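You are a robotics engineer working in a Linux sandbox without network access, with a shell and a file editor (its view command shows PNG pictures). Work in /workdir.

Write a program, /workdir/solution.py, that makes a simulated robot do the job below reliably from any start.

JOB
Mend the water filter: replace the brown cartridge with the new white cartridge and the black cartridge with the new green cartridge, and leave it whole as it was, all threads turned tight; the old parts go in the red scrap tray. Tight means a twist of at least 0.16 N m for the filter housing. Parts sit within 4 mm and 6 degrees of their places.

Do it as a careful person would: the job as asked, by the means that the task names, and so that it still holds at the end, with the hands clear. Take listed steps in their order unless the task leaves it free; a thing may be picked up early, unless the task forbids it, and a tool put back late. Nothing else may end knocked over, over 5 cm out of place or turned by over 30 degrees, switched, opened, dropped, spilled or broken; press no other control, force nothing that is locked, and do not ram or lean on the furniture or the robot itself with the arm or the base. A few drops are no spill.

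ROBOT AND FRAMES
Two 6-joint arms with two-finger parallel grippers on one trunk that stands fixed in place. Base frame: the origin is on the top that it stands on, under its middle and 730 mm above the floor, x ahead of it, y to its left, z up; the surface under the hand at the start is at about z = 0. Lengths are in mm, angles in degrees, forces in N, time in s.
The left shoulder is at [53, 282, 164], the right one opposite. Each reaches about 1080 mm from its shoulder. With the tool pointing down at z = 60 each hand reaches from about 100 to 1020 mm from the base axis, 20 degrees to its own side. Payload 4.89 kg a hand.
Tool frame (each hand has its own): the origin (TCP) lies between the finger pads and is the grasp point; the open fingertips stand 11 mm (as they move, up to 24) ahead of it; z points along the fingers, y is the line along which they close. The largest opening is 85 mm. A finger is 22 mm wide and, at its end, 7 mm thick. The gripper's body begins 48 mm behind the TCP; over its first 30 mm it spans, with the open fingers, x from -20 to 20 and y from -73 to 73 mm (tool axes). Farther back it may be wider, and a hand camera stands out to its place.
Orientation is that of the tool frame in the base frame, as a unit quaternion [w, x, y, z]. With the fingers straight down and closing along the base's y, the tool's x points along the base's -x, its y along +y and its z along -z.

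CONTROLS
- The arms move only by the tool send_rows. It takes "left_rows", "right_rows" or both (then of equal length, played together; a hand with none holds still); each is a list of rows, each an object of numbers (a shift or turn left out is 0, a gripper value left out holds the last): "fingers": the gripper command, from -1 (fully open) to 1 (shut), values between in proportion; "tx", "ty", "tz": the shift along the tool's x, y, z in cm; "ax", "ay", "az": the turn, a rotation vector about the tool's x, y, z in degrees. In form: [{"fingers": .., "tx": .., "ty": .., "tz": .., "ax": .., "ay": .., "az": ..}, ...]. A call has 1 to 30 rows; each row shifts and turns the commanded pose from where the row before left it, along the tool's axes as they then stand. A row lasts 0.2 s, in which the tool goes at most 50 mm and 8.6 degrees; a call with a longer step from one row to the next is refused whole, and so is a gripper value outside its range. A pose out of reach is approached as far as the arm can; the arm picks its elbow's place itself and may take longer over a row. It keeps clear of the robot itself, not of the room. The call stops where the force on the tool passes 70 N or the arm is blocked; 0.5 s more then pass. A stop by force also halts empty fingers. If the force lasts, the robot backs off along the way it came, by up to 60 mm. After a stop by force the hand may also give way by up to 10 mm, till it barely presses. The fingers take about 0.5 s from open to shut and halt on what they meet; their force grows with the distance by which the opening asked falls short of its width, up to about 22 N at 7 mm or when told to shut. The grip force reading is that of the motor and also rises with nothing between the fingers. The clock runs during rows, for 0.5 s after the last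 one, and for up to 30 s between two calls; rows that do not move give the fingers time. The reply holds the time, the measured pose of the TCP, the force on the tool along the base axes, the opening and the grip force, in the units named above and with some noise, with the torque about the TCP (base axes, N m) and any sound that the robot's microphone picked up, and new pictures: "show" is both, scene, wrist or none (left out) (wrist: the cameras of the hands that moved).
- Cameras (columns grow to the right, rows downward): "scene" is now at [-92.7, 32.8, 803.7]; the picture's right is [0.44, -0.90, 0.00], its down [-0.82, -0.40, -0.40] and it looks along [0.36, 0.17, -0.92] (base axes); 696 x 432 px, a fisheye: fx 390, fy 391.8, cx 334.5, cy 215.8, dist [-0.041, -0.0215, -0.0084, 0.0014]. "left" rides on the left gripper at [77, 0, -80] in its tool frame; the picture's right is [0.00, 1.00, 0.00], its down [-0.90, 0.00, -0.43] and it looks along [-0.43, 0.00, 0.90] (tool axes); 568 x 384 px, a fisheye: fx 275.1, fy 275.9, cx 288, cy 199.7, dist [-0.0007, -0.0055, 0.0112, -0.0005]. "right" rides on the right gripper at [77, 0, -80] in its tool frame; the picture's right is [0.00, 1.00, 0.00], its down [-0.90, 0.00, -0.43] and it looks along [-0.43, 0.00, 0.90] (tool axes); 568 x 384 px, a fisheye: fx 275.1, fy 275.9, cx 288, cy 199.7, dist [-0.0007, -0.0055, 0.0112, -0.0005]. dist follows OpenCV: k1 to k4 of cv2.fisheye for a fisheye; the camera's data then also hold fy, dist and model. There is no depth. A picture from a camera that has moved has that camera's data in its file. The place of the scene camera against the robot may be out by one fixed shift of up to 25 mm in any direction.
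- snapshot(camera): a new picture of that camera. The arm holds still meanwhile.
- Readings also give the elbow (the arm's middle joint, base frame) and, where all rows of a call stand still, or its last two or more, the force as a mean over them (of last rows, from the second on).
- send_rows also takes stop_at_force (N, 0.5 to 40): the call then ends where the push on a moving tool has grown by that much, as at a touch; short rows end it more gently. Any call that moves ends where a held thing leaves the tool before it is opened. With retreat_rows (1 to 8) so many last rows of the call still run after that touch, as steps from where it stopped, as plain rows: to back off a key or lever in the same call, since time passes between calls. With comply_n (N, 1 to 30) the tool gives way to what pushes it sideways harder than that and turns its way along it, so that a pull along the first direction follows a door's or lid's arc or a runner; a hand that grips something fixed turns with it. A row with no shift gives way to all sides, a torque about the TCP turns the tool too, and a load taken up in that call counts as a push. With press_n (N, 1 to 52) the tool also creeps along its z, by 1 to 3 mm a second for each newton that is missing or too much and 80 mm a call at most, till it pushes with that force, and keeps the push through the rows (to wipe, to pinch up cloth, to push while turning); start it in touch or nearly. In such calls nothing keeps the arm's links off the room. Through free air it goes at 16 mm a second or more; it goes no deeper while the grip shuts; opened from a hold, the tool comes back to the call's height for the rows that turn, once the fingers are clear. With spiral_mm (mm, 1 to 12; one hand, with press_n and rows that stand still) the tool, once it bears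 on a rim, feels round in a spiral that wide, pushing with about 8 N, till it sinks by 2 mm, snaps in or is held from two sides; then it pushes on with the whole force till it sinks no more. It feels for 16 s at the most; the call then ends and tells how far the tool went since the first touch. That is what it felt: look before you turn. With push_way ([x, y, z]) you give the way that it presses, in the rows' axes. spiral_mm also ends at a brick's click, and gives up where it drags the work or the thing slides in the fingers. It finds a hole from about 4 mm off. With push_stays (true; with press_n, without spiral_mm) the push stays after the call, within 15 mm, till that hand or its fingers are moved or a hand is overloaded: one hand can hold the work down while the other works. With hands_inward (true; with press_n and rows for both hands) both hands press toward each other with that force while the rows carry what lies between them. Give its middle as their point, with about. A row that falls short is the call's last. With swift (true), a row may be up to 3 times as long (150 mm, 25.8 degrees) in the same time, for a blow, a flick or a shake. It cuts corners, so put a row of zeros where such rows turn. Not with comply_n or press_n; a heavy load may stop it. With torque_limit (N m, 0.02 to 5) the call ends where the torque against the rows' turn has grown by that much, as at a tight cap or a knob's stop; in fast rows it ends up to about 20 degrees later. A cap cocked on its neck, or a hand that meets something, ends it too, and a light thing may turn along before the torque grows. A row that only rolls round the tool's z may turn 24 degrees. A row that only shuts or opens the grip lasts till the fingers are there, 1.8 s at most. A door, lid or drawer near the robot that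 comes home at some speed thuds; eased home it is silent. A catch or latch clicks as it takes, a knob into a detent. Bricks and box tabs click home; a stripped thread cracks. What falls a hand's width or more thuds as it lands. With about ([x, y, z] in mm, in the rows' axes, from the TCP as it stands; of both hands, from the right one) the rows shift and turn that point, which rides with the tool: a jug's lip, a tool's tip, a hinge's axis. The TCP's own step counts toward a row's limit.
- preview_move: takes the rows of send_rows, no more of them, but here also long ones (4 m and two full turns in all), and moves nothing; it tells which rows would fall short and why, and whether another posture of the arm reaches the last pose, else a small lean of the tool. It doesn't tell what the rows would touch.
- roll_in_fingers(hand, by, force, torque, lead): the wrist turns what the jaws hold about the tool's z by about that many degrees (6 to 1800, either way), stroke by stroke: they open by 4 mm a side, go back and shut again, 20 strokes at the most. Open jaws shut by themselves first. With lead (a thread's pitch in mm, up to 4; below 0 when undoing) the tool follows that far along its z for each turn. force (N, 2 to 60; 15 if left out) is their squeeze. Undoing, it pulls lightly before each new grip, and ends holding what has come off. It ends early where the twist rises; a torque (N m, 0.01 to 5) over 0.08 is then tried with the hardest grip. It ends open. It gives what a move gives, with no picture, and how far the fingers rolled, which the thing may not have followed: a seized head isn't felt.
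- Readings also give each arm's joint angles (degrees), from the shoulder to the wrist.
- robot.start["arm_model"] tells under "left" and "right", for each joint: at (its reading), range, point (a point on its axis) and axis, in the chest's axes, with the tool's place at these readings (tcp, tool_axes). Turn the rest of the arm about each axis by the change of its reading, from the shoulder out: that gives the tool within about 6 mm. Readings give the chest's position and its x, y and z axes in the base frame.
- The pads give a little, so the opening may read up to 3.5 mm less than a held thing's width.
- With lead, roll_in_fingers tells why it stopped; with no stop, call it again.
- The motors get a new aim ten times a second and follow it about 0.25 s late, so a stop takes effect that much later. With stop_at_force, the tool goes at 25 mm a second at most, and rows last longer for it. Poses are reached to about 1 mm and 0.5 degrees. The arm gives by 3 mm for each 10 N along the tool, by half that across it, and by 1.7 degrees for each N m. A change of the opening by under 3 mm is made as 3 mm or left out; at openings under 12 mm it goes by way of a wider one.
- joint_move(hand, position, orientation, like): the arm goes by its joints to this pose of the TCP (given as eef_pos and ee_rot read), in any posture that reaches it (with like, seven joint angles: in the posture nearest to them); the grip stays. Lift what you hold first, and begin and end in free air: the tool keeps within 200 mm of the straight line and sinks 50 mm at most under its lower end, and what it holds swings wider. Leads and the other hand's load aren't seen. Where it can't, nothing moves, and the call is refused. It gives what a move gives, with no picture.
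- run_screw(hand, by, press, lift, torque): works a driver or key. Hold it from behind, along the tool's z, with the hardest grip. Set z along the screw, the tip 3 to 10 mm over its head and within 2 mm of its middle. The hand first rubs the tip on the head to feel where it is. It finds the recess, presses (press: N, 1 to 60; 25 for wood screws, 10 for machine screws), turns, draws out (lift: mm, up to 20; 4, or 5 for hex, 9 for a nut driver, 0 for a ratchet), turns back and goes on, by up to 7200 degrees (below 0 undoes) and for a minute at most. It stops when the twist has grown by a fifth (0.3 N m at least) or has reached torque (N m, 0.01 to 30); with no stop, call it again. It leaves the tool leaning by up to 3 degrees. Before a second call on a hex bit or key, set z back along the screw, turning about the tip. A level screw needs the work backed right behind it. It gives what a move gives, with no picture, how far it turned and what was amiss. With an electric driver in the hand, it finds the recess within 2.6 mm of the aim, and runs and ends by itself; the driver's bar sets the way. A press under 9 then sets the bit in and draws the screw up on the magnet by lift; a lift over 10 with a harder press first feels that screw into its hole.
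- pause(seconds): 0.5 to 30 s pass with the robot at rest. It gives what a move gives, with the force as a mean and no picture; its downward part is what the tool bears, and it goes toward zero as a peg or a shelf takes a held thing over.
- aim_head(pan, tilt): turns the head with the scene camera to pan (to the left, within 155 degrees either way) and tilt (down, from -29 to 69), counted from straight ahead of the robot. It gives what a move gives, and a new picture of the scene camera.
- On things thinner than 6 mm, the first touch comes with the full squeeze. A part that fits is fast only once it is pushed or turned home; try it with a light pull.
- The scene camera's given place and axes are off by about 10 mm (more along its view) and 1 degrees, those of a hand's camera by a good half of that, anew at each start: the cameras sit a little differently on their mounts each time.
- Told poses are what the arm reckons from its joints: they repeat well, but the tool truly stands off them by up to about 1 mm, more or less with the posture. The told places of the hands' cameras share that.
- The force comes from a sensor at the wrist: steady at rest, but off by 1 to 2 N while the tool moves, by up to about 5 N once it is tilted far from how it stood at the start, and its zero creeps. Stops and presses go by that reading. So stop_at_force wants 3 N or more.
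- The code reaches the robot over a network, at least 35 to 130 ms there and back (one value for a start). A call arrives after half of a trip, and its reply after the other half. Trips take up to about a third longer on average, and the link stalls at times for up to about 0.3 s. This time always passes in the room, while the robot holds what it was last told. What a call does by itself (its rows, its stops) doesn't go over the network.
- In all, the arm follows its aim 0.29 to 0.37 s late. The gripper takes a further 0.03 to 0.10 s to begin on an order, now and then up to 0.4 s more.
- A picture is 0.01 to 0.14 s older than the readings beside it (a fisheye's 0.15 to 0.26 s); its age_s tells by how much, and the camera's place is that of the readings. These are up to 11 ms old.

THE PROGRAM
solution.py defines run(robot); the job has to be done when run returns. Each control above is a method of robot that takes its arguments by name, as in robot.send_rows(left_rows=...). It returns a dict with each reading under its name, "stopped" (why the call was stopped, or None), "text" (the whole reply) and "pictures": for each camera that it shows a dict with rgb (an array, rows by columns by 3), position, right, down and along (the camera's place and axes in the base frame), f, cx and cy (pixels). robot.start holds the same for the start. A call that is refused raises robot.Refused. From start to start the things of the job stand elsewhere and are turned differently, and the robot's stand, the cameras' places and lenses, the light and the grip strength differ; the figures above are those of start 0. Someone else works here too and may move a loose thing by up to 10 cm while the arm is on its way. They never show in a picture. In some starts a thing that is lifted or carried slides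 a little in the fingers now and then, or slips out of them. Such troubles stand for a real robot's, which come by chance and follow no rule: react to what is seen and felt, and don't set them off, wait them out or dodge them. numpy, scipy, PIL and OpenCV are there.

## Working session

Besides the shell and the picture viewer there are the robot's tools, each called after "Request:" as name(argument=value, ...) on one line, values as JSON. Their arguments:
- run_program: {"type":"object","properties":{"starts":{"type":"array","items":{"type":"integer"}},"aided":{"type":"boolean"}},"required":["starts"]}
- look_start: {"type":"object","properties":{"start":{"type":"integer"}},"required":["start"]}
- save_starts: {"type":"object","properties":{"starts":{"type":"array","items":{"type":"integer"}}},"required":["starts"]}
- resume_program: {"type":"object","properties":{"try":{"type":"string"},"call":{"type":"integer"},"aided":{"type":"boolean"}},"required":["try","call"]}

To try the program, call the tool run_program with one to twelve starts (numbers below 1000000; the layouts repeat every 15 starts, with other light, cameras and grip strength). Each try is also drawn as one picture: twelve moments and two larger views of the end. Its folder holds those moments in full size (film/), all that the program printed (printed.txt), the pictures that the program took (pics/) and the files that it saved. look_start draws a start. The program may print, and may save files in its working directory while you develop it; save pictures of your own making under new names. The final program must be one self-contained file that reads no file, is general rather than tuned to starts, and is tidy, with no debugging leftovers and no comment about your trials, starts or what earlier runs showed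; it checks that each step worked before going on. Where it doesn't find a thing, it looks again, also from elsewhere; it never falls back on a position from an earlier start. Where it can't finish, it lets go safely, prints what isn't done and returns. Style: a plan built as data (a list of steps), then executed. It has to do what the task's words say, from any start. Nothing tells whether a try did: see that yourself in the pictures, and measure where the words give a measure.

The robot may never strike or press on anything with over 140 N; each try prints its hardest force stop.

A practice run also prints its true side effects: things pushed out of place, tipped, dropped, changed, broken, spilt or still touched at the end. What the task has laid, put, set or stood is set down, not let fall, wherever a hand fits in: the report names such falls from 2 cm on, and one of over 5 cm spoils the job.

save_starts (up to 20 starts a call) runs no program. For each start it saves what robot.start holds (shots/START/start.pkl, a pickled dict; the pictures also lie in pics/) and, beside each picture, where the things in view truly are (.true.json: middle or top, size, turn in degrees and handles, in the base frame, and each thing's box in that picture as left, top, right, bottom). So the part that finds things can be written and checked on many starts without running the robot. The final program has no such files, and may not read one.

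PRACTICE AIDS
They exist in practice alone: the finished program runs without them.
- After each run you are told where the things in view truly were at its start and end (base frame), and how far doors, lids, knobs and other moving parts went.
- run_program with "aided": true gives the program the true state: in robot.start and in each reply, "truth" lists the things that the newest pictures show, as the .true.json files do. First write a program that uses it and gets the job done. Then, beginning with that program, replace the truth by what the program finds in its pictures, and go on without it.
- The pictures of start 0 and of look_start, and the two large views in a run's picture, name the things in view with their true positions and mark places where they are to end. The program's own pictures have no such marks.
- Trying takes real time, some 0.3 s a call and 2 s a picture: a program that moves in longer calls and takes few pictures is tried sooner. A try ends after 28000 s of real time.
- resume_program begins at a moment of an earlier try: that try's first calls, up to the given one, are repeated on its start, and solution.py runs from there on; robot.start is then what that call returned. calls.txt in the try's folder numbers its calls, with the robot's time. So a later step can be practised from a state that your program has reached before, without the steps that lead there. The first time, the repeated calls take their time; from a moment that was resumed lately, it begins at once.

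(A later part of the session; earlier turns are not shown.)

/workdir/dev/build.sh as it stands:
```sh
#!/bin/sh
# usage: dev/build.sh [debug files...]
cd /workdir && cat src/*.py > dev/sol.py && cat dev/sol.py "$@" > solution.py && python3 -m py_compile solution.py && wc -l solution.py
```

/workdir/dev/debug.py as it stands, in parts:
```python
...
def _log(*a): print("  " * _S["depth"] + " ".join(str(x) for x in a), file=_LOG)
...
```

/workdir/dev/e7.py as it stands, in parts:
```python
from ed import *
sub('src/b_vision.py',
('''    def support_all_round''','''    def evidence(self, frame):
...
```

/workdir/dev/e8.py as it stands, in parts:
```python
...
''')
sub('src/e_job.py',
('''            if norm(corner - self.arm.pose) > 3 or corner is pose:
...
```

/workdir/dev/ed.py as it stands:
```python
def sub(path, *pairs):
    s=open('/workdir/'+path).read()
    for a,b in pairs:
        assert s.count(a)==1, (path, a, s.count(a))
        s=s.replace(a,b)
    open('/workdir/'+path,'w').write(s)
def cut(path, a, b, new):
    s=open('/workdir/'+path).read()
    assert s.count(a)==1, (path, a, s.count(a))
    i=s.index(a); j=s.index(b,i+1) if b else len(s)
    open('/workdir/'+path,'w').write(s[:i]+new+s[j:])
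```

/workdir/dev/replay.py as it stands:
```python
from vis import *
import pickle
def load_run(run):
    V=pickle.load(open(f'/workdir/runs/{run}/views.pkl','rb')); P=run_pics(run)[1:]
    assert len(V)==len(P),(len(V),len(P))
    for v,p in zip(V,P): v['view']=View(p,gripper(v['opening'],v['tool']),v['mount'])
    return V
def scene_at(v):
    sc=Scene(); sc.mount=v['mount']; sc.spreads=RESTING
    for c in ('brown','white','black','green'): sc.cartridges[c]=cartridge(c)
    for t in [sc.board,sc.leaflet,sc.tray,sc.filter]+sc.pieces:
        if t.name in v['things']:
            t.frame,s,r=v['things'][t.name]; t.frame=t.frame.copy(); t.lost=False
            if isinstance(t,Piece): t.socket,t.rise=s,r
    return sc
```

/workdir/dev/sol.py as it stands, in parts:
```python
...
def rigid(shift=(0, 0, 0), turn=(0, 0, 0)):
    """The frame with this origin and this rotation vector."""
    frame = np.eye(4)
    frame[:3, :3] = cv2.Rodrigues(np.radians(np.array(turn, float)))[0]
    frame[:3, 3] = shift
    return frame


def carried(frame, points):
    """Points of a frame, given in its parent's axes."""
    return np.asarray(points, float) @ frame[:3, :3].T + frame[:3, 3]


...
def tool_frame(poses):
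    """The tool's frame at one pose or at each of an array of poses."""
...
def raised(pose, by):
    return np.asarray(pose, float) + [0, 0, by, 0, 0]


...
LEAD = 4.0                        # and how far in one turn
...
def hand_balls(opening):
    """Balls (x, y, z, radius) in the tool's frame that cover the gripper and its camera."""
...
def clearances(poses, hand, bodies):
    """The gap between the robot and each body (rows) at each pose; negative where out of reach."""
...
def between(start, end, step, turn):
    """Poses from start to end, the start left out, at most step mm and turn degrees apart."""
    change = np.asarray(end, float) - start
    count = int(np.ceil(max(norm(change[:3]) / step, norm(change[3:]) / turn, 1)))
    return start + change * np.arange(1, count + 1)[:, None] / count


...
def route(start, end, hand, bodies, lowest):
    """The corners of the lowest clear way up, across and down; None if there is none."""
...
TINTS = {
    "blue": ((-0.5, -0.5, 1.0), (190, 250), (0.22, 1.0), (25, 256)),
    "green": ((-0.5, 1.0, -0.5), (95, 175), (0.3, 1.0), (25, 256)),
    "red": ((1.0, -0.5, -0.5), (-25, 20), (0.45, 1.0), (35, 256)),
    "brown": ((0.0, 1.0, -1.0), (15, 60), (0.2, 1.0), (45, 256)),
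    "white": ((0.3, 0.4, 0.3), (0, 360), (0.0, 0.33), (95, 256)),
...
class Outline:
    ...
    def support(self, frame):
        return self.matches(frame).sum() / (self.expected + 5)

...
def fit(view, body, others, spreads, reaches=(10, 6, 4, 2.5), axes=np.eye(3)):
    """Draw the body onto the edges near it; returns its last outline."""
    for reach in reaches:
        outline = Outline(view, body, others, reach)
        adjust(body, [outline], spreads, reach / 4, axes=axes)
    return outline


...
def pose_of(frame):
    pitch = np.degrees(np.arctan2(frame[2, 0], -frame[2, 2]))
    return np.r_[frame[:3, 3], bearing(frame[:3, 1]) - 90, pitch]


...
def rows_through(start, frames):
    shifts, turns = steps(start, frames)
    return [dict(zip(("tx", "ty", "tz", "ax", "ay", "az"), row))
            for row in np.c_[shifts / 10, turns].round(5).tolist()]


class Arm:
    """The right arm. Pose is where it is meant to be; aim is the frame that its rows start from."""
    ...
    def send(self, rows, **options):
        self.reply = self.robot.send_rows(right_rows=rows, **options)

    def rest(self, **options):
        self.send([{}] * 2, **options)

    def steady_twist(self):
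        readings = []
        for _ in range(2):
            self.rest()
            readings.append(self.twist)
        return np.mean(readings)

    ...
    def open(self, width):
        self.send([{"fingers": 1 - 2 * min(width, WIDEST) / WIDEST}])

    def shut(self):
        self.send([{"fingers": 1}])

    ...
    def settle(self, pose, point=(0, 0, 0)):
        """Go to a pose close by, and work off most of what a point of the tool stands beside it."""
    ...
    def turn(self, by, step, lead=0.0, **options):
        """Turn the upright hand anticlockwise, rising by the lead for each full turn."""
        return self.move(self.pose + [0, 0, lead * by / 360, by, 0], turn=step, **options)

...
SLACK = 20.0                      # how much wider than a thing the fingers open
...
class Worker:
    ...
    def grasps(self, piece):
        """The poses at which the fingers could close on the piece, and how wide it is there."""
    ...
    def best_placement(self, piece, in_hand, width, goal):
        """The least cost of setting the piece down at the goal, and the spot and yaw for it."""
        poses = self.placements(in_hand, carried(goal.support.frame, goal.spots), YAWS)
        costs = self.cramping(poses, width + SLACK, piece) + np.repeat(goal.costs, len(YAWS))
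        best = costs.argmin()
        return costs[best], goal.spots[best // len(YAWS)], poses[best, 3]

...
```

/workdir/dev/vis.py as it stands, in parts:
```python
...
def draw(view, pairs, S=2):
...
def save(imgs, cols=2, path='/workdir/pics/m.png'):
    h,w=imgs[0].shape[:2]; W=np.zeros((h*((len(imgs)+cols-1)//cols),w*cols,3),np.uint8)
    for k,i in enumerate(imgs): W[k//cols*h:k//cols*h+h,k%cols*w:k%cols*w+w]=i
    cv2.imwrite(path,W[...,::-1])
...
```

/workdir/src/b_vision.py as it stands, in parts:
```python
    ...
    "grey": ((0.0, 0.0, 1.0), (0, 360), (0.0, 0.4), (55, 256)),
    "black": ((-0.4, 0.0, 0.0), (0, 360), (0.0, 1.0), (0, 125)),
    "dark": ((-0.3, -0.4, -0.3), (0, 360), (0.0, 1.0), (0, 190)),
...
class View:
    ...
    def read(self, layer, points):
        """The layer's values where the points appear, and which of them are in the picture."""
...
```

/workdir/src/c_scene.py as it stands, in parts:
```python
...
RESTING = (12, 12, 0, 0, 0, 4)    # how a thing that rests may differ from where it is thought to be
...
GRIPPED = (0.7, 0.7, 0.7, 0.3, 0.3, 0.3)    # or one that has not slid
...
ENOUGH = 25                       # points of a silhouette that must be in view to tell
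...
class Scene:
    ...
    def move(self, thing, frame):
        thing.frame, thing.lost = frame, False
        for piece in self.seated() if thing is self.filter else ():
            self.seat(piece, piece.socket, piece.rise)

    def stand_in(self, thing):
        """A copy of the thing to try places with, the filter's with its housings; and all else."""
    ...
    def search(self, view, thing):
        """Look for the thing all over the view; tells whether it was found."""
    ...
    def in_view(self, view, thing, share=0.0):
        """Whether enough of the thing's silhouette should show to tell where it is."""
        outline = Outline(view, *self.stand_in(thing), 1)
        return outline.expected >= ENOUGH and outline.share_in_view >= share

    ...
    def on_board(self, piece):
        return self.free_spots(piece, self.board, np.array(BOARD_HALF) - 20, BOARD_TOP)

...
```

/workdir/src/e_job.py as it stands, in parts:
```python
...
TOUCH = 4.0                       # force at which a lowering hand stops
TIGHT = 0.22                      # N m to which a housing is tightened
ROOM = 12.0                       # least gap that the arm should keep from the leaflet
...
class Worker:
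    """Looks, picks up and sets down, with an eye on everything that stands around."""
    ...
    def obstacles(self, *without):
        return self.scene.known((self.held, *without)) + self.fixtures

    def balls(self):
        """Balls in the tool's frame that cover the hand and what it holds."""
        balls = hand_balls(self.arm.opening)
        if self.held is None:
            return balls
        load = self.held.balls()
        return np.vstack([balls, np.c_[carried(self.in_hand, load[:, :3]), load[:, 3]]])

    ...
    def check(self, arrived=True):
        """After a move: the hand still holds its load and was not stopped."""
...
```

```bash
cd /workdir/dev && cat t_find.py t_held.py | head -70; cat > t_mix.py <<'EOF'
from replay import *
import collections, glob, os, sol
VS=[]
for run in sorted(os.path.basename(p) for p in glob.glob('/workdir/runs/01[678]_*')):
    for v in load_run(run):
        if 'board' not in v['things'] or 'black cartridge' not in v['things']: continue
        sc=scene_at(v); p=sc.cartridges['black']
        if any(norm((h.middle-p.middle)[:2])<30 for h in sc.housings): continue
        if not sc.in_view(v['view'],p,0.35): v['view'].layers={}; continue
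        v['view'].layers={}; VS.append((v,sc,p))
print(len(VS))
for mix in [(-0.4,0,0),(-0.55,0.2,0),(-0.6,0.3,-0.1),(-0.7,0.3,0),(-0.9,0.5,-0.1),(-0.6,0,0)]:
    sol.TINTS['black']=(mix,)+sol.TINTS['black'][1:]
    R=collections.defaultdict(list)
    for v,sc,p in VS:
        v['view'].layers={}
        b,o=sc.stand_in(p); held=v['held']==p.name
        O=fit(v['view'],b,o,GRIPPED,(4,2.5)) if held else fit(v['view'],b,o,RESTING)
        R['held' if held else 'sock' if p.socket is not None else 'tray near' if norm(p.middle-v['view'].eye)<200 else 'tray far'].append(O.support(b.frame))
        if not held and p.socket is None:
            for d in ((40,0,0),(0,40,0),(-40,0,0),(0,-40,0)):
                b,o=sc.stand_in(p); b.frame=rigid(d)@b.frame; O=fit(v['view'],b,o,RESTING)
                if O.expected>=ENOUGH and norm(b.middle-p.middle)>15: R['wrong'].append(O.support(b.frame))
        v['view'].layers={}
    print(mix,{k:np.percentile(a,[100,95,50] if k=='wrong' else [0,10,50]).round(2).tolist() for k,a in sorted(R.items())})
EOF
python3 t_mix.py
```

```text
"""search for each piece in views from well above; compare with truth"""
from replay import *
import collections
R=collections.defaultdict(list)
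for run in sys.argv[1:]:
    for v in load_run(run):
        if 'board' not in v['things'] or not v['truth'] or v['tool'][2,3]<280: continue
        for k in range(7):
            sc=scene_at(v); p=sc.pieces[k]
            if p.frame is None or p.name==v['held']: continue
            if p not in sc.housings and any(norm((h.middle-p.middle)[:2])<30 and h.frame[2,3]<100 for h in sc.housings): continue
            n='filter housing' if p in sc.housings else p.name; was=p.middle; on=p.socket is not None or abs(was[2]-96)<3
            vis=sc.in_view(v['view'],p); p.lost=True; p.socket=None
            ok=sc.search(v['view'],p); e=norm(p.middle-was)
            r='WRONG' if ok and e>12 else 'ok' if ok else 'miss' if vis else 'unseen'
            R[(n.split()[0],on)].append(r)
            if r in('WRONG','miss'): print(run,v['t'],pose_of(v['tool']).round(),p.name,r,was.round(),p.middle.round())
        v['view'].layers={}
for k in sorted(R): print(k,dict(collections.Counter(R[k])))
from replay import *
import collections
R=collections.defaultdict(list); t0=time.time()
for run in sys.argv[1:]:
    for v in load_run(run):
        if not v['held']: continue
        sc=scene_at(v); p=[x for x in sc.pieces if x.name==v['held']][0]; n='filter housing' if p in sc.housings else p.name
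        T=[t for t in v['truth'] if t['name']==n and norm(p.middle-t['centre'])<35]
        if not T: continue
        true=rigid(np.array(T[0]['centre'])-[0,0,p.length/2+(p not in sc.housings)*.3]); F=p.frame.copy(); real=norm(F[:3,3]-true[:3,3])>5
        pv=v['tool'][:3,3]
        for dz,sw in ((0,0),) if real else ((0,0),(5,0),(20,0),(0,4),(8,-12)):
            p.frame=rigid(pv+dz*UP,sw*v['tool'][:3,1])@rigid(-pv)@F
            sc.track_held(v['view'],p,v['tool']); e=p.frame[:3,3]-true[:3,3]
            R[(n.split()[0],'REAL' if real else (dz,sw))].append((norm(e[:2]),abs(e[2])))
        v['view'].layers={}
for k in sorted(R,key=str):
    a=np.array(R[k]); print(k,len(a),'good',int(((a[:,0]<2.5)&(a[:,1]<3)).sum()),'xy 50/max',np.percentile(a[:,0],[50,100]).round(1),'z',np.percentile(a[:,1],[50,100]).round(1))
print(time.time()-t0)
191
(-0.4, 0, 0) {'held': [0.22, 0.4, 0.58], 'sock': [0.18, 0.7, 0.77], 'tray far': [0.37, 0.69, 0.83], 'tray near': [0.53, 0.56, 0.65], 'wrong': [0.69, 0.41, 0.11]}
(-0.55, 0.2, 0) {'held': [0.26, 0.38, 0.64], 'sock': [0.14, 0.7, 0.77], 'tray far': [0.5, 0.76, 0.85], 'tray near': [0.63, 0.67, 0.74], 'wrong': [0.62, 0.4, 0.09]}
(-0.6, 0.3, -0.1) {'held': [0.28, 0.38, 0.64], 'sock': [0.14, 0.71, 0.78], 'tray far': [0.49, 0.77, 0.85], 'tray near': [0.68, 0.7, 0.74], 'wrong': [0.63, 0.4, 0.1]}
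(-0.7, 0.3, 0) {'held': [0.35, 0.39, 0.64], 'sock': [0.14, 0.7, 0.78], 'tray far': [0.5, 0.77, 0.86], 'tray near': [0.71, 0.73, 0.78], 'wrong': [0.63, 0.42, 0.1]}
(-0.9, 0.5, -0.1) {'held': [0.37, 0.39, 0.64], 'sock': [0.15, 0.71, 0.78], 'tray far': [0.51, 0.79, 0.86], 'tray near': [0.74, 0.75, 0.79], 'wrong': [0.67, 0.48, 0.12]}
(-0.6, 0, 0) {'held': [0.23, 0.4, 0.62], 'sock': [0.18, 0.72, 0.78], 'tray far': [0.42, 0.74, 0.84], 'tray near': [0.59, 0.61, 0.71], 'wrong': [0.71, 0.47, 0.13]}
```

```bash
cd /workdir/dev && python3 - <<'EOF'
from ed import *
sub('src/b_vision.py',('"black": ((-0.4, 0.0, 0.0)','"black": ((-0.7, 0.3, 0.0)'))
EOF
cat > x_tight.py <<'EOF'


def run(robot):
    arm = Arm(robot)
    H = sorted([t["centre"] for t in robot.start["truth"] if t["name"] == "filter housing"], key=lambda c: c[1])
    print(H)
    for x, y in ((474, 124), (474, 34), (474, -56)):
        arm.open(63); arm.move((x, y, 260, 0, 0)); arm.settle(np.r_[x, y, 180.5, 0, 0])
        idle = arm.steady_twist(); arm.shut(); out = []
        for k in range(14):
            arm.turn(-2, 2, LEAD); out.append(round(arm.steady_twist() - idle, 2))
        print(y, "on", out, arm.opening)
        arm.open(63); idle = arm.steady_twist(); arm.shut(); out = []
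        for k in range(22):
            arm.turn(2, 2, LEAD); out.append(round(arm.steady_twist() - idle, 2))
        print(y, "off", out)
        arm.open(63); arm.move(raised(arm.pose, 80))
EOF
./build.sh dev/x_tight.py; tail -3 ../runs/018_start31/calls.txt | cut -c1-200
```

```text
1593 solution.py
369 618.5 s send_rows
370 619.4 s send_rows
371 620.5 s send_rows
```

Request:
resume_program(try="018_start31", call=371, aided=true)

```text
start 31: the program ran to its end; ended at 1007 s after 361 calls; force stops 0; side effects: none; picture: runs/019_start31/film.png
truly, at the start (base frame, mm): white cartridge middle [510.0, -181.0, 60.0], turned -112.0 degrees; green cartridge middle [445.0, -237.0, 60.0], turned 92.0 degrees; pink cartridge middle [475.0, 125.0, 96.0], turned 90.0 degrees; filter housing middle [475.0, -55.0, 111.0], turned 90.0 degrees; filter housing middle [475.0, 35.0, 111.0], turned 90.0 degrees; filter housing middle [475.0, 125.0, 111.0], turned 90.0 degrees; brown cartridge middle [475.0, -55.0, 96.0], turned 90.0 degrees; black cartridge middle [475.0, 35.0, 96.0], turned 90.0 degrees; purifier scrap top [475.0, 370.0, 16.0], turned 90.0 degrees; red scrap tray middle [475.0, 370.0, 30.0], turned 90.0 degrees; water filter base middle [475.0, 56.0, 75.0], turned 90.0 degrees; grey board middle [475.0, 55.0, 10.0], turned 90.0 degrees
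truly, at the end (base frame, mm): white cartridge middle [473.0, -56.0, 96.0], turned -112.0 degrees; green cartridge middle [474.0, 34.0, 96.0], turned 47.0 degrees; pink cartridge middle [475.0, 124.0, 96.0], turned 90.0 degrees; filter housing middle [473.0, -56.0, 112.0], turned -133.0 degrees; filter housing middle [474.0, 34.0, 112.0], turned -118.0 degrees; filter housing middle [475.0, 124.0, 112.0], turned 133.0 degrees; brown cartridge middle [438.0, 356.0, 64.0], turned 150.0 degrees; black cartridge middle [518.0, 328.0, 64.0], turned 165.0 degrees; purifier scrap top [475.0, 370.0, 16.0], turned 90.0 degrees; water filter base middle [474.0, 56.0, 75.0], turned 90.0 degrees; grey board middle [475.0, 55.0, 10.0], turned 90.0 degrees; filter leaflet middle [197.0, -82.0, 133.0], turned 90.0 degrees
[[474.0, -56.0, 111.0], [474.0, 34.0, 111.0], [474.0, 124.0, 111.0]]
124 on [np.float64(0.48), np.float64(0.45), np.float64(0.4), np.float64(0.36), np.float64(0.31), np.float64(0.21), np.float64(0.22), np.float64(0.41), np.float64(0.59), np.float64(0.7), np.float64(0.62), np.float64(0.6), np.float64(0.55), np.float64(0.55)] 42.8
124 off [np.float64(-0.29), np.float64(-0.29), np.float64(-0.28), np.float64(-0.26), np.float64(-0.25), np.float64(-0.22), np.float64(-0.21), np.float64(-0.18), np.float64(-0.16), np.float64(-0.14), np.float64(-0.12), np.float64(-0.08), np.float64(-0.06), np.float64(-0.04), np.float64(-0.03), np.float64(-0.04), np.float64(-0.02), np.float64(-0.04), np.float64(-0.03), np.float64(-0.04), np.float64(-0.02), np.float64(-0.04)]
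34 on [np.float64(0.23), np.float64(0.27), np.float64(0.28), np.float64(0.27), np.float64(0.3), np.float64(0.28), np.float64(0.46), np.float64(0.41), np.float64(0.36), np.float64(0.32), np.float64(0.22), np.float64(0.25), np.float64(0.44), np.float64(0.58)] 41.6
34 off [np.float64(-0.29), np.float64(-0.3), np.float64(-0.3), np.float64(-0.29), np.float64(-0.26), np.float64(-0.23), np.float64(-0.24), np.float64(-0.2), np.float64(-0.18), np.float64(-0.14), np.float64(-0.12), np.float64(-0.1), np.float64(-0.09), np.float64(-0.06), np.float64(-0.05), np.float64(-0.03), np.float64(-0.05), np.float64(-0.05), np.float64(-0.03), np.float64(-0.04), np.float64(-0.05), np.float64(-0.04)]
-56 on [np.float64(0.26), np.float64(0.17), np.float64(0.3), np.float64(0.24), np.float64(0.28), np.float64(0.58), np.float64(0.71), np.float64(0.74), np.float64(0.63), np.float64(0.59), np.float64(0.6), np.float64(0.52), np.float64(0.52), np.float64(0.44)] 42.8
-56 off [np.float64(-0.3), np.float64(-0.29), np.float64(-0.27), np.float64(-0.27), np.float64(-0.24), np.float64(-0.22), np.float64(-0.22), np.float64(-0.17), np.float64(-0.16), np.float64(-0.12), np.float64(-0.12), np.float64(-0.08), np.float64(-0.05), np.float64(-0.05), np.float64(-0.03), np.float64(-0.01), np.float64(-0.02), np.float64(-0.02), np.float64(-0.04), np.float64(-0.03), np.float64(-0.02), np.float64(-0.04)]
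```

```bash
cd /workdir/dev && python3 - <<'EOF'
from ed import *
s=open('/workdir/src/e_job.py').read()
if 'TIGHT = 0.22' in s: sub('src/e_job.py',('TIGHT = 0.22 ','TIGHT = 0.25 '))
print([l for l in open('/workdir/src/b_vision.py') if '"black": (' in l])
EOF
cat > x_mishap.py <<'EOF'


# ---- staged mishaps (not part of the final program); keyed by the white cartridge's true x
_CASES = {592: [("white cartridge", "topple", 0)], 510: [("housing 1", "topple", 0)], 609: [("brown cartridge", "drop", 0.45)],
          424: [("green cartridge", "drop", 0.5), ("housing 2", "drop", 0.6)], 593: [("white cartridge", "moved", (-70, -50)), ("housing 1", "moved", (40, 60)), ("green cartridge", "moved", (12, 8))],
          579: [("black cartridge", "drop", 0.2)], 534: [("green cartridge", "topple", 0)], 435: [("white cartridge", "drop", 0.9)],
          514: [("housing 1", "drop", 0.15)], 501: [("black cartridge", "drop", 0.8), ("white cartridge", "drop", 0.7)], 532: [("housing 2", "topple", 0)]}
_TODO = []
def _due(piece, kind):
    for c in _TODO:
        if piece is not None and c[0] == piece.name and c[1] == kind:
            _TODO.remove(c); _log("########", c); return c
def _let_fall(w):
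    w.arm.open(85); w.arm.rest(); w.arm.move(raised(w.arm.pose, 30)); w.arm.shut(); w.check()
_travel = Worker.travel
def _mtravel(self, pose):
    if self.held is not None and norm((pose - self.arm.pose)[:2]) > 50:
        c = _due(self.held, "drop")
        if c:
            corners = route(self.arm.pose, pose, self.balls(), self.obstacles(), 0)
            self.arm.move(corners[0], 20)
            P = np.vstack([between(a, b, 20, 7.5) for a, b in zip(corners, corners[1:])]); P = P[:max(2, int(len(P) * c[2]))][:28]
            rows = rows_through(self.arm.aim, tool_frame(P)); rows[-1]["fingers"] = -0.6; rows[-2]["fingers"] = -0.6
            self.arm.send(rows); self.arm.pose, self.arm.aim = P[-1], tool_frame(P[-1]); _let_fall(self)
        c = _due(self.held, "topple")
        if c:
            spot = self.scene.on_board(self.held); place = carried(spot.support.frame, spot.spots[0]); L = self.held.length
            _travel(self, np.r_[place[:2], L + 45, 90, 0]); self.arm.move(np.r_[place[:2], L + 8, 90, 35]); _let_fall(self)
    return _travel(self, pose)
Worker.travel = _mtravel
_take = Worker.take
def _mtake(self, piece, goal):
    c = _due(piece, "moved")
    if c: piece.frame = rigid((*c[2], 0)) @ piece.frame
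    return _take(self, piece, goal)
Worker.take = _mtake
_run2 = run
def run(robot):
    x = [t["centre"][0] for t in robot.start["truth"] if t["name"] == "white cartridge"]
    _TODO.extend(_CASES.get(round(x[0]), []) if x else []); _log("cases", x, _TODO)
    _run2(robot)
EOF
./build.sh dev/debug.py dev/x_mishap.py
```

```text
['    "black": ((-0.7, 0.3, 0.0), (0, 360), (0.0, 1.0), (0, 125)),\n']
1705 solution.py
```

Request:
run_program(starts=[45,46,47,49,50], aided=true)

```text
start 45: the program ran to its end; ended at 148 s after 77 calls; force stops 0; side effects: none; picture: runs/020_start45/film.png
truly, at the start (base frame, mm): white cartridge middle [592.0, -331.0, 60.0], turned -174.0 degrees; green cartridge middle [461.0, -173.0, 60.0], turned -120.0 degrees; pink cartridge middle [475.0, 125.0, 96.0], turned 90.0 degrees; filter housing middle [475.0, -55.0, 111.0], turned 90.0 degrees; filter housing middle [475.0, 35.0, 111.0], turned 90.0 degrees; filter housing middle [475.0, 125.0, 111.0], turned 90.0 degrees; brown cartridge middle [475.0, -55.0, 96.0], turned 90.0 degrees; black cartridge middle [475.0, 35.0, 96.0], turned 90.0 degrees; purifier scrap top [475.0, 370.0, 16.0], turned 90.0 degrees; red scrap tray middle [475.0, 370.0, 30.0], turned 90.0 degrees; water filter base middle [475.0, 56.0, 75.0], turned 90.0 degrees; grey board middle [475.0, 55.0, 10.0], turned 90.0 degrees
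truly, at the end (base frame, mm): white cartridge middle [592.0, -331.0, 60.0], turned -174.0 degrees; green cartridge middle [461.0, -173.0, 60.0], turned -120.0 degrees; pink cartridge middle [475.0, 125.0, 96.0], turned 90.0 degrees; filter housing middle [430.0, -286.0, 75.0], turned -150.0 degrees; filter housing middle [475.0, 35.0, 111.0], turned 90.0 degrees; filter housing middle [475.0, 125.0, 111.0], turned 90.0 degrees; brown cartridge middle [475.0, -55.0, 96.0], turned 90.0 degrees; black cartridge middle [475.0, 35.0, 96.0], turned 90.0 degrees; purifier scrap top [475.0, 370.0, 16.0], turned 90.0 degrees; lime middle [420.0, -630.0, 111.0], turned 100.0 degrees; kumquat middle [340.0, -630.0, 105.0], turned 87.0 degrees; water filter base middle [475.0, 56.0, 75.0], turned 90.0 degrees; grey board middle [475.0, 55.0, 10.0], turned 90.0 degrees
Trying again: there is no clear way for the hand
Trying again: there is no clear way for the hand
Trying again: there is no clear way for the hand
Trying again: there is no clear way for the hand
Trying again: there is no clear way for the hand
Could not put the brown cartridge in the scrap tray: there is no clear way for the hand.
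Not done: put the brown cartridge in the scrap tray; fit the white cartridge; put the housing over the white cartridge; tighten the housing of the white cartridge; unscrew the housing of the black cartridge and stand it by; put the black cartridge in the scrap tray; fit the green cartridge; put the housing over the green cartridge; tighten the housing of the green cartridge; put the leaflet back if it was slid aside; take the hand clear and look the work over.

start 46: the program ran to its end; ended at 127 s after 66 calls; force stops 0; side effects: none; picture: runs/020_start46/film.png
truly, at the start (base frame, mm): white cartridge middle [510.0, -181.0, 60.0], turned -112.0 degrees; green cartridge middle [445.0, -237.0, 60.0], turned 92.0 degrees; pink cartridge middle [475.0, 125.0, 96.0], turned 90.0 degrees; filter housing middle [475.0, -55.0, 111.0], turned 90.0 degrees; filter housing middle [475.0, 35.0, 111.0], turned 90.0 degrees; filter housing middle [475.0, 125.0, 111.0], turned 90.0 degrees; brown cartridge middle [475.0, -55.0, 96.0], turned 90.0 degrees; black cartridge middle [475.0, 35.0, 96.0], turned 90.0 degrees; purifier scrap top [475.0, 370.0, 16.0], turned 90.0 degrees; red scrap tray middle [475.0, 370.0, 30.0], turned 90.0 degrees; water filter base middle [475.0, 56.0, 75.0], turned 90.0 degrees; grey board middle [475.0, 55.0, 10.0], turned 90.0 degrees
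truly, at the end (base frame, mm): white cartridge middle [510.0, -181.0, 60.0], turned -112.0 degrees; green cartridge middle [445.0, -237.0, 60.0], turned 92.0 degrees; pink cartridge middle [475.0, 125.0, 96.0], turned 90.0 degrees; filter housing middle [367.0, -284.0, 41.0], turned -180.0 degrees; filter housing middle [475.0, 35.0, 111.0], turned 90.0 degrees; filter housing middle [475.0, 125.0, 111.0], turned 90.0 degrees; brown cartridge middle [475.0, -55.0, 96.0], turned 90.0 degrees; black cartridge middle [475.0, 35.0, 96.0], turned 90.0 degrees; purifier scrap top [475.0, 370.0, 16.0], turned 90.0 degrees; water filter base middle [475.0, 56.0, 75.0], turned 90.0 degrees; filter leaflet middle [197.0, -82.0, 133.0], turned 90.0 degrees; grey board middle [475.0, 55.0, 10.0], turned 90.0 degrees
truly, parts that move: herb spinner crank turns from 0 (shut) to 360 (open) degrees: -0 at the start, -0 to -0 on the way, -0 at the end
Trying again: the housing 1 slipped out of the fingers
Could not unscrew the housing of the brown cartridge and stand it by: there is no room to take the housing 1 and set it down.
Not done: unscrew the housing of the brown cartridge and stand it by; put the brown cartridge in the scrap tray; fit the white cartridge; put the housing over the white cartridge; tighten the housing of the white cartridge; unscrew the housing of the black cartridge and stand it by; put the black cartridge in the scrap tray; fit the green cartridge; put the housing over the green cartridge; tighten the housing of the green cartridge; put the leaflet back if it was slid aside; take the hand clear and look the work over.

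start 47: the program ran to its end; ended at 703 s after 409 calls; force stops 0; side effects: none; picture: runs/020_start47/film.png
truly, at the start (base frame, mm): white cartridge middle [609.0, -250.0, 60.0], turned -162.0 degrees; green cartridge middle [460.0, -279.0, 60.0], turned -134.0 degrees; pink cartridge middle [475.0, 125.0, 96.0], turned 90.0 degrees; filter housing middle [475.0, -55.0, 111.0], turned 90.0 degrees; filter housing middle [475.0, 35.0, 111.0], turned 90.0 degrees; filter housing middle [475.0, 125.0, 111.0], turned 90.0 degrees; brown cartridge middle [475.0, -55.0, 96.0], turned 90.0 degrees; black cartridge middle [475.0, 35.0, 96.0], turned 90.0 degrees; purifier scrap top [475.0, 370.0, 16.0], turned 90.0 degrees; red scrap tray middle [475.0, 370.0, 30.0], turned 90.0 degrees; water filter base middle [475.0, 56.0, 75.0], turned 90.0 degrees; grey board middle [475.0, 55.0, 10.0], turned 90.0 degrees
truly, at the end (base frame, mm): white cartridge middle [475.0, -56.0, 96.0], turned 18.0 degrees; green cartridge middle [474.0, 34.0, 96.0], turned -179.0 degrees; pink cartridge middle [475.0, 124.0, 96.0], turned 90.0 degrees; filter housing middle [475.0, -56.0, 111.0], turned -151.0 degrees; filter housing middle [475.0, 34.0, 111.0], turned -147.0 degrees; filter housing middle [475.0, 124.0, 111.0], turned 90.0 degrees; brown cartridge middle [436.0, 356.0, 64.0], turned 138.0 degrees; black cartridge middle [517.0, 328.0, 64.0], turned 165.0 degrees; purifier scrap top [475.0, 370.0, 16.0], turned 90.0 degrees; water filter base middle [475.0, 56.0, 75.0], turned 90.0 degrees; filter leaflet middle [175.0, -24.0, 133.0], turned 93.0 degrees; grey board middle [475.0, 55.0, 10.0], turned 90.0 degrees
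Trying again: the brown cartridge slipped out of the fingers
The filter is mended.

start 49: the program ran to its end; ended at 683 s after 424 calls; force stops 0; side effects: none; picture: runs/020_start49/film.png
truly, at the start (base frame, mm): white cartridge middle [424.0, -292.0, 60.0], turned -117.0 degrees; green cartridge middle [607.0, -252.0, 60.0], turned -167.0 degrees; pink cartridge middle [475.0, 25.0, 96.0], turned 90.0 degrees; filter housing middle [475.0, -155.0, 111.0], turned 90.0 degrees; filter housing middle [475.0, -65.0, 111.0], turned 90.0 degrees; filter housing middle [475.0, 25.0, 111.0], turned 90.0 degrees; brown cartridge middle [475.0, -155.0, 96.0], turned 90.0 degrees; black cartridge middle [475.0, -65.0, 96.0], turned 90.0 degrees; purifier scrap top [475.0, 270.0, 16.0], turned 90.0 degrees; red scrap tray middle [475.0, 270.0, 30.0], turned 90.0 degrees; water filter base middle [475.0, -44.0, 75.0], turned 90.0 degrees; grey board middle [475.0, -45.0, 10.0], turned 90.0 degrees
truly, at the end (base frame, mm): white cartridge middle [473.0, -155.0, 96.0], turned -117.0 degrees; green cartridge middle [473.0, -65.0, 96.0], turned 125.0 degrees; pink cartridge middle [474.0, 25.0, 96.0], turned 89.0 degrees; filter housing middle [472.0, -155.0, 111.0], turned -168.0 degrees; filter housing middle [473.0, -65.0, 111.0], turned -169.0 degrees; filter housing middle [474.0, 25.0, 111.0], turned 89.0 degrees; brown cartridge middle [434.0, 257.0, 64.0], turned 89.0 degrees; black cartridge middle [516.0, 231.0, 64.0], turned 165.0 degrees; purifier scrap top [475.0, 271.0, 16.0], turned 90.0 degrees; water filter base middle [473.0, -43.0, 75.0], turned 89.0 degrees; filter leaflet middle [181.0, -2.0, 133.0], turned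 85.0 degrees; grey board middle [475.0, -44.0, 10.0], turned 90.0 degrees; red scrap tray middle [475.0, 271.0, 30.0], turned 90.0 degrees
Trying again: the housing 2 slipped out of the fingers
Trying again: the green cartridge slipped out of the fingers
The filter is mended.

start 50: the program ran to its end; ended at 707 s after 399 calls; force stops 0; side effects: none; picture: runs/020_start50/film.png
truly, at the start (base frame, mm): white cartridge middle [593.0, -82.0, 60.0], turned 15.0 degrees; green cartridge middle [485.0, -206.0, 60.0], turned -151.0 degrees; pink cartridge middle [475.0, 125.0, 96.0], turned 90.0 degrees; filter housing middle [475.0, -55.0, 111.0], turned 90.0 degrees; filter housing middle [475.0, 35.0, 111.0], turned 90.0 degrees; filter housing middle [475.0, 125.0, 111.0], turned 90.0 degrees; brown cartridge middle [475.0, -55.0, 96.0], turned 90.0 degrees; black cartridge middle [475.0, 35.0, 96.0], turned 90.0 degrees; purifier scrap top [475.0, 370.0, 16.0], turned 90.0 degrees; water filter base middle [475.0, 57.0, 75.0], turned 90.0 degrees; grey board middle [475.0, 55.0, 10.0], turned 90.0 degrees; red scrap tray middle [475.0, 370.0, 30.0], turned 90.0 degrees; filter leaflet middle [178.0, 17.0, 133.0], turned 86.0 degrees
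truly, at the end (base frame, mm): white cartridge middle [473.0, -57.0, 96.0], turned 15.0 degrees; green cartridge middle [473.0, 33.0, 96.0], turned 163.0 degrees; pink cartridge middle [475.0, 124.0, 96.0], turned 90.0 degrees; filter housing middle [473.0, -56.0, 111.0], turned -164.0 degrees; filter housing middle [474.0, 34.0, 111.0], turned -160.0 degrees; filter housing middle [475.0, 124.0, 111.0], turned 90.0 degrees; brown cartridge middle [434.0, 360.0, 64.0], turned 16.0 degrees; black cartridge middle [513.0, 331.0, 64.0], turned 165.0 degrees; purifier scrap top [475.0, 370.0, 16.0], turned 90.0 degrees; water filter base middle [474.0, 55.0, 75.0], turned 90.0 degrees; filter leaflet middle [178.0, 17.0, 133.0], turned 86.0 degrees; grey board middle [475.0, 55.0, 10.0], turned 90.0 degrees
Trying again: the white cartridge is not where it was
Trying again: the housing 1 is not where it was
Trying again: the green cartridge is not where it was
The filter is mended.
```

```bash
cd /workdir/runs && grep -n "mount" 020_start45/log.txt | cut -c1-700; grep -n -A26 "===== put the brown" 020_start45/log.txt | cut -c1-190; grep -n -A22 "LET_GO" 020_start45/log.txt | cut -c1-190;  echo; grep -n -A40 "########" 020_start46/log.txt | cut -c1-190
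```

```text
32:mount [1.06, 7.77, -9.55, 0.31, 0.08, 0.66, -0.32] {'brown': 0, 'black': 1} [('board', array([475.7,  54.8,   0. ])), ('leaflet', array([193.8, 136. ,   0. ])), ('scrap tray', array([478.6, 370.3,  12. ])), ('filter', array([475.3,  35.3,  12. ])), ('housing 1', array([474.2, -54.7, 111. ])), ('housing 2', array([475.3,  35.3, 111. ])), ('housing 3', array([476.4, 125.2, 111. ])), ('brown cartridge', array([474.2, -54.7,  95.5])), ('white cartridge', array([ 587.7, -332.4,   59.5])), ('black cartridge', array([475.3,  35.3,  95.5])), ('green cartridge', array([ 458.9, -172.5,   59.5]))]
94:===== put the brown cartridge in the scrap tray t 112.4 cpu 7
95-BRING brown cartridge method
96-  FIND
97-  best_grasp brown cartridge Goal -> ([476.3 -55.6 127.  135.  -15. ], 38) cpu 2.1
98-  APPROACH brown cartridge [476.3 -55.6 127.  135.  -15. ] 38
99-    > t115.7 1  [ 429.6 -286.3  204.6 -195.1   -0.3] F [ 0.2 -0.1 -0.9] T -0.010 w 58.0  
100-    TRAVEL [476.3 -55.6 182.  135.  -15. ]
101-    !! travel Setback there is no clear way for the hand
102-  !! approach Setback there is no clear way for the hand
103-  BACK_OFF
104-    RELEASE
105-      > t118.0 1  [ 429.6 -286.3  204.6 -195.1   -0.3] F [ 0.1  0.  -0.5] T 0.000 w 78.0  
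106-    > t119.2 3  [ 429.5 -286.3  229.8 -195.1   -0.3] F [-0.1  0.4 -0.9] T 0.000 w 78.0  
107-  FIND
108-  best_grasp brown cartridge Goal -> ([476.3 -55.6 127.  135.  -15. ], 38) cpu 2.1
109-  APPROACH brown cartridge [476.3 -55.6 127.  135.  -15. ] 38
110-    > t122.5 1  [ 429.6 -286.3  229.8 -195.1   -0.3] F [ 0.   0.4 -0.8] T 0.000 w 58.0  
111-    TRAVEL [476.3 -55.6 182.  135.  -15. ]
112-    !! travel Setback there is no clear way for the hand
113-  !! approach Setback there is no clear way for the hand
114-  BACK_OFF
115-    RELEASE
116-      > t124.7 1  [ 429.6 -286.3  229.7 -195.1   -0.3] F [ 0.1  0.6 -1. ] T 0.010 w 78.0  
117-  FIND
118-  best_grasp brown cartridge Goal -> ([476.3 -55.6 127.  135.  -15. ], 38) cpu 2.1
119-  APPROACH brown cartridge [476.3 -55.6 127.  135.  -15. ] 38
120-    > t128.9 1  [ 429.6 -286.3  229.7 -195.1   -0.3] F [ 0.   0.6 -0.8] T 0.000 w 58.0  
148:LET_GO_SAFELY
149-  RELEASE
150-    > t145.8 1  [ 429.6 -286.3  229.5 -195.1   -0.4] F [-0.1  0.6 -0.6] T 0.000 w 84.8  
151-  BACK_OFF
152-    RELEASE
153-      > t146.7 1  [ 429.6 -286.3  229.5 -195.1   -0.4] F [ 0.   0.7 -1. ] T 0.000 w 84.8  
154-  FIND leaflet
155-  TRAVEL [430. -60. 430.   0.   5.]
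156-  !! travel Setback there is no clear way for the hand
157-END cpu 25

80:    ######## ('housing 1', 'topple', 0)
81-    TRAVEL [ 375.6 -312.7  171.    90.     0. ]
82-      > t99.8 7  [ 355.1  -94.9  293.7 -201.6   -0. ] F [-0.2  0.  -0.4] T -0.010 w 42.2  
83-      > t102.5 10  [ 354.1 -261.2  199.9 -254.2   -0. ] F [-0.3 -0.3 -0.7] T 0.020 w 42.2  
84-      > t104.0 4  [ 374.2 -313.1  171.3   89.8    0.2] F [-0.5  0.3 -0.2] T 0.020 w 42.2  
85-      > t104.9 1 {'stop_at_force': 4.0} [ 374.2 -313.   171.4   90.     0.2] F [-0.4  0.2 -0.2] T 0.020 w 42.2  
86-    > t106.6 5  [ 375.8 -309.6  142.4   89.8   35.3] F [-0.1  5.9 20.3] T 0.010 w 42.2  
87-    > t108.8 1  [ 375.8 -309.7  142.4   89.8   35.4] F [-0.1  0.3  0.6] T 0.020 w 85.1  
88-    > t112.3 1  [ 374.5 -312.6  164.4   89.8   35.3] F [-0.3  0.7  0.2] T 0.010 w 0.0  
89-  !! set_down Setback the housing 1 slipped out of the fingers
90-  BACK_OFF
91-    RELEASE
92-      > t113.6 1  [ 374.5 -312.6  164.4   89.8   35.3] F [-0.5  0.5  0.4] T 0.030 w 62.5  
93-    > t115.3 5  [ 374.1 -312.4  220.4   89.8   35.2] F [-0.4  0.2  0.3] T 0.030 w 62.5  
94-  FIND housing 1
95-    > t116.4 picture [ 374.1 -312.4  220.1   89.8   35.2]
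96-    search View housing 1 -> True cpu 2.2
97-  !! best_grasp Unfinished there is no room to take the housing 1 and set it down
98-!! bring Unfinished there is no room to take the housing 1 and set it down
99-LET_GO_SAFELY
100-  RELEASE
101-    > t120.3 1  [ 374.1 -312.5  220.1   89.8   35.2] F [-0.6  0.2  0.3] T 0.040 w 82.5  
102-  BACK_OFF
103-    RELEASE
104-      > t121.8 1  [ 374.1 -312.5  220.1   89.8   35.2] F [-0.5  0.4  0.3] T 0.040 w 85.1  
105-  FIND leaflet
106-  TRAVEL [430. -60. 430.   0.   5.]
107-    > t126.0 13  [430.6 -58.6 429.8  -0.3   5. ] F [-0.5  0.2  0.4] T 0.020 w 85.1  
108-    > t126.9 1 {'stop_at_force': 4.0} [430.6 -58.8 429.8  -0.3   5. ] F [-0.2  0.2  0. ] T 0.020 w 85.1  
109-END cpu 9
```

```bash
cd /workdir && python3 -c "
import pickle
s=pickle.load(open('shots/0/start.pkl','rb'))
for j in s['arm_model']['right']['joints'] if 'joints' in s['arm_model']['right'] else s['arm_model']['right']: print(j)
" | cut -c1-220; grep -h "joints allow\|fell short\|out of reach" runs/0[12]*/log.txt | sort | uniq -c | sort -rn | head -5 | cut -c1-300; cat dev/layouts.py
```

```text
at
range
point
axis
slides
tcp
tool_axes
import json, pickle, numpy as np
LEAF={0:(192,130,88),1:(197,-82,90),2:(175,-24,93),3:(184,-44,90),4:(181,-2,85),5:(178,17,86),6:(175,-78,87),7:(198,-106,89),8:(195,-30,91),9:(174,107,92),10:(183,8,85),11:(186,-31,87),12:(189,-50,95),13:(176,11,88),14:(181,-41,95)}
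def layout(s):
    s%=15; d={}
    for c in ('scene','left','right'):
        for t in json.load(open(f'/workdir/shots/{s}/pics/000_{c}.true.json'))['things']:
            if 'centre' in t: d[t['name']]=t['centre']
    d['leaflet']=LEAF[s]; d['start']=pickle.load(open(f'/workdir/shots/{s}/start.pkl','rb'))
    return d
```

```bash
cd /workdir && python3 -c "
import pickle
s=pickle.load(open('shots/0/start.pkl','rb'))
m=s['arm_model']['right']; print(m['range'], m['at'])
"; cd dev; cat > t_lie.py <<'EOF'
from replay import *
V=load_run('020_start46'); v=V[-1]
sc=scene_at(v); p=sc.housings[0]; p.lost=True; print(sc.search(v['view'],p), p.middle, p.axis, [t['centre'] for t in v['truth'] if t['name']=='filter housing'])
w=Worker.__new__(Worker); w.scene=sc; w.fixtures=[]; w.held=None
class A: pose=pose_of(v['tool'])
w.arm=A
poses,width=w.grasps(p); B=w.obstacles(p); print([b.name for b in B])
goal=sc.on_board(p)
for q in poses:
    g=np.min([clearances(raised(q,r),hand_balls(width+SLACK),B) for r in (0,40,110)],0)[:,0]
    ih=inv(tool_frame(q))@p.frame
    print(q.round(), g.round()[[0,1,3,8,10,-1]] , round(np.degrees(np.arctan2(ih[0,2],-ih[2,2]))), w.best_placement(p,ih,width,goal)[0].round())
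save([draw(v['view'],[sc.stand_in(p)])],1)
EOF
python3 t_lie.py
```

```text
[[-170.0, 170.0], [-95.0, 112.0], [0.0, 0.0], [2.0, 164.0], [-66.0, 273.0], [-170.0, 170.0], [-175.0, 175.0]] [8.52, 7.15, 0.0, 84.64, 91.85, 90.0, 8.52]
True [ 367.77 -286.02   41.  ] [0.01 1.   0.  ] [[367.0, -284.0, 41.0], [475.0, 35.0, 111.0], [475.0, 125.0, 111.0]]
['board', 'leaflet', 'scrap tray', 'filter', 'housing 2', 'housing 3', 'brown cartridge', 'white cartridge', 'black cartridge', 'green cartridge']
[ 368. -286.   41.  -91.    0.] [  7.  31. 116. 223.  26.  26.] 90 inf
[ 368. -286.   41.  -91.   15.] [-100. -100. -100. -100. -100. -100.] 105 inf
[ 368. -286.   41.  -91.  -15.] [  6.  39.  89. 205.  25.  25.] 75 27.0
[ 368. -286.   41.  -91.   30.] [-100. -100. -100. -100. -100. -100.] 120 inf
[ 368. -286.   41.  -91.  -30.] [  5.  37.  68. 171.  24.  24.] 60 23.0
[ 368. -286.   41.  -91.   45.] [-100. -100. -100. -100. -100. -100.] 135 inf
[ 368. -286.   41.  -91.  -45.] [  5.  35.  58. 111.  24.  24.] 45 23.0
[ 368. -286.   41.   89.    0.] [  7.  31. 148. 277.  26.  26.] -90 inf
[ 368. -286.   41.   89.   15.] [  6.  39. 136. 235.  25.  25.] -75 inf
[ 368. -286.   41.   89.  -15.] [-100. -100. -100. -100. -100. -100.] -105 inf
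[ 368. -286.   41.   89.   30.] [  5.  37. 118. 171.  24.  24.] -60 32.0
[ 368. -286.   41.   89.  -30.] [-100. -100. -100. -100. -100. -100.] -120 inf
[ 368. -286.   41.   89.   45.] [  5.  35.  88. 111.  24.  24.] -45 25.0
[ 368. -286.   41.   89.  -45.] [-100. -100. -100. -100. -100. -100.] -135 inf
[ 368. -286.   41.  269.    0.] [-100. -100. -100. -100. -100. -100.] 90 inf
[ 368. -286.   41.  269.   15.] [-100. -100. -100. -100. -100. -100.] 105 inf
[ 368. -286.   41.  269.  -15.] [-100. -100. -100. -100. -100. -100.] 75 27.0
[ 368. -286.   41.  269.   30.] [-100. -100. -100. -100. -100. -100.] 120 inf
[ 368. -286.   41.  269.  -30.] [-100. -100. -100. -100. -100. -100.] 60 23.0
[ 368. -286.   41.  269.   45.] [-100. -100. -100. -100. -100. -100.] 135 inf
[ 368. -286.   41.  269.  -45.] [-100. -100. -100. -100. -100. -100.] 45 23.0
[ 368. -286.   41.  449.    0.] [-100. -100. -100. -100. -100. -100.] -90 inf
[ 368. -286.   41.  449.   15.] [-100. -100. -100. -100. -100. -100.] -75 inf
[ 368. -286.   41.  449.  -15.] [-100. -100. -100. -100. -100. -100.] -105 inf
[ 368. -286.   41.  449.   30.] [-100. -100. -100. -100. -100. -100.] -60 32.0
[ 368. -286.   41.  449.  -30.] [-100. -100. -100. -100. -100. -100.] -120 inf
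[ 368. -286.   41.  449.   45.] [-100. -100. -100. -100. -100. -100.] -45 25.0
[ 368. -286.   41.  449.  -45.] [-100. -100. -100. -100. -100. -100.] -135 inf
```

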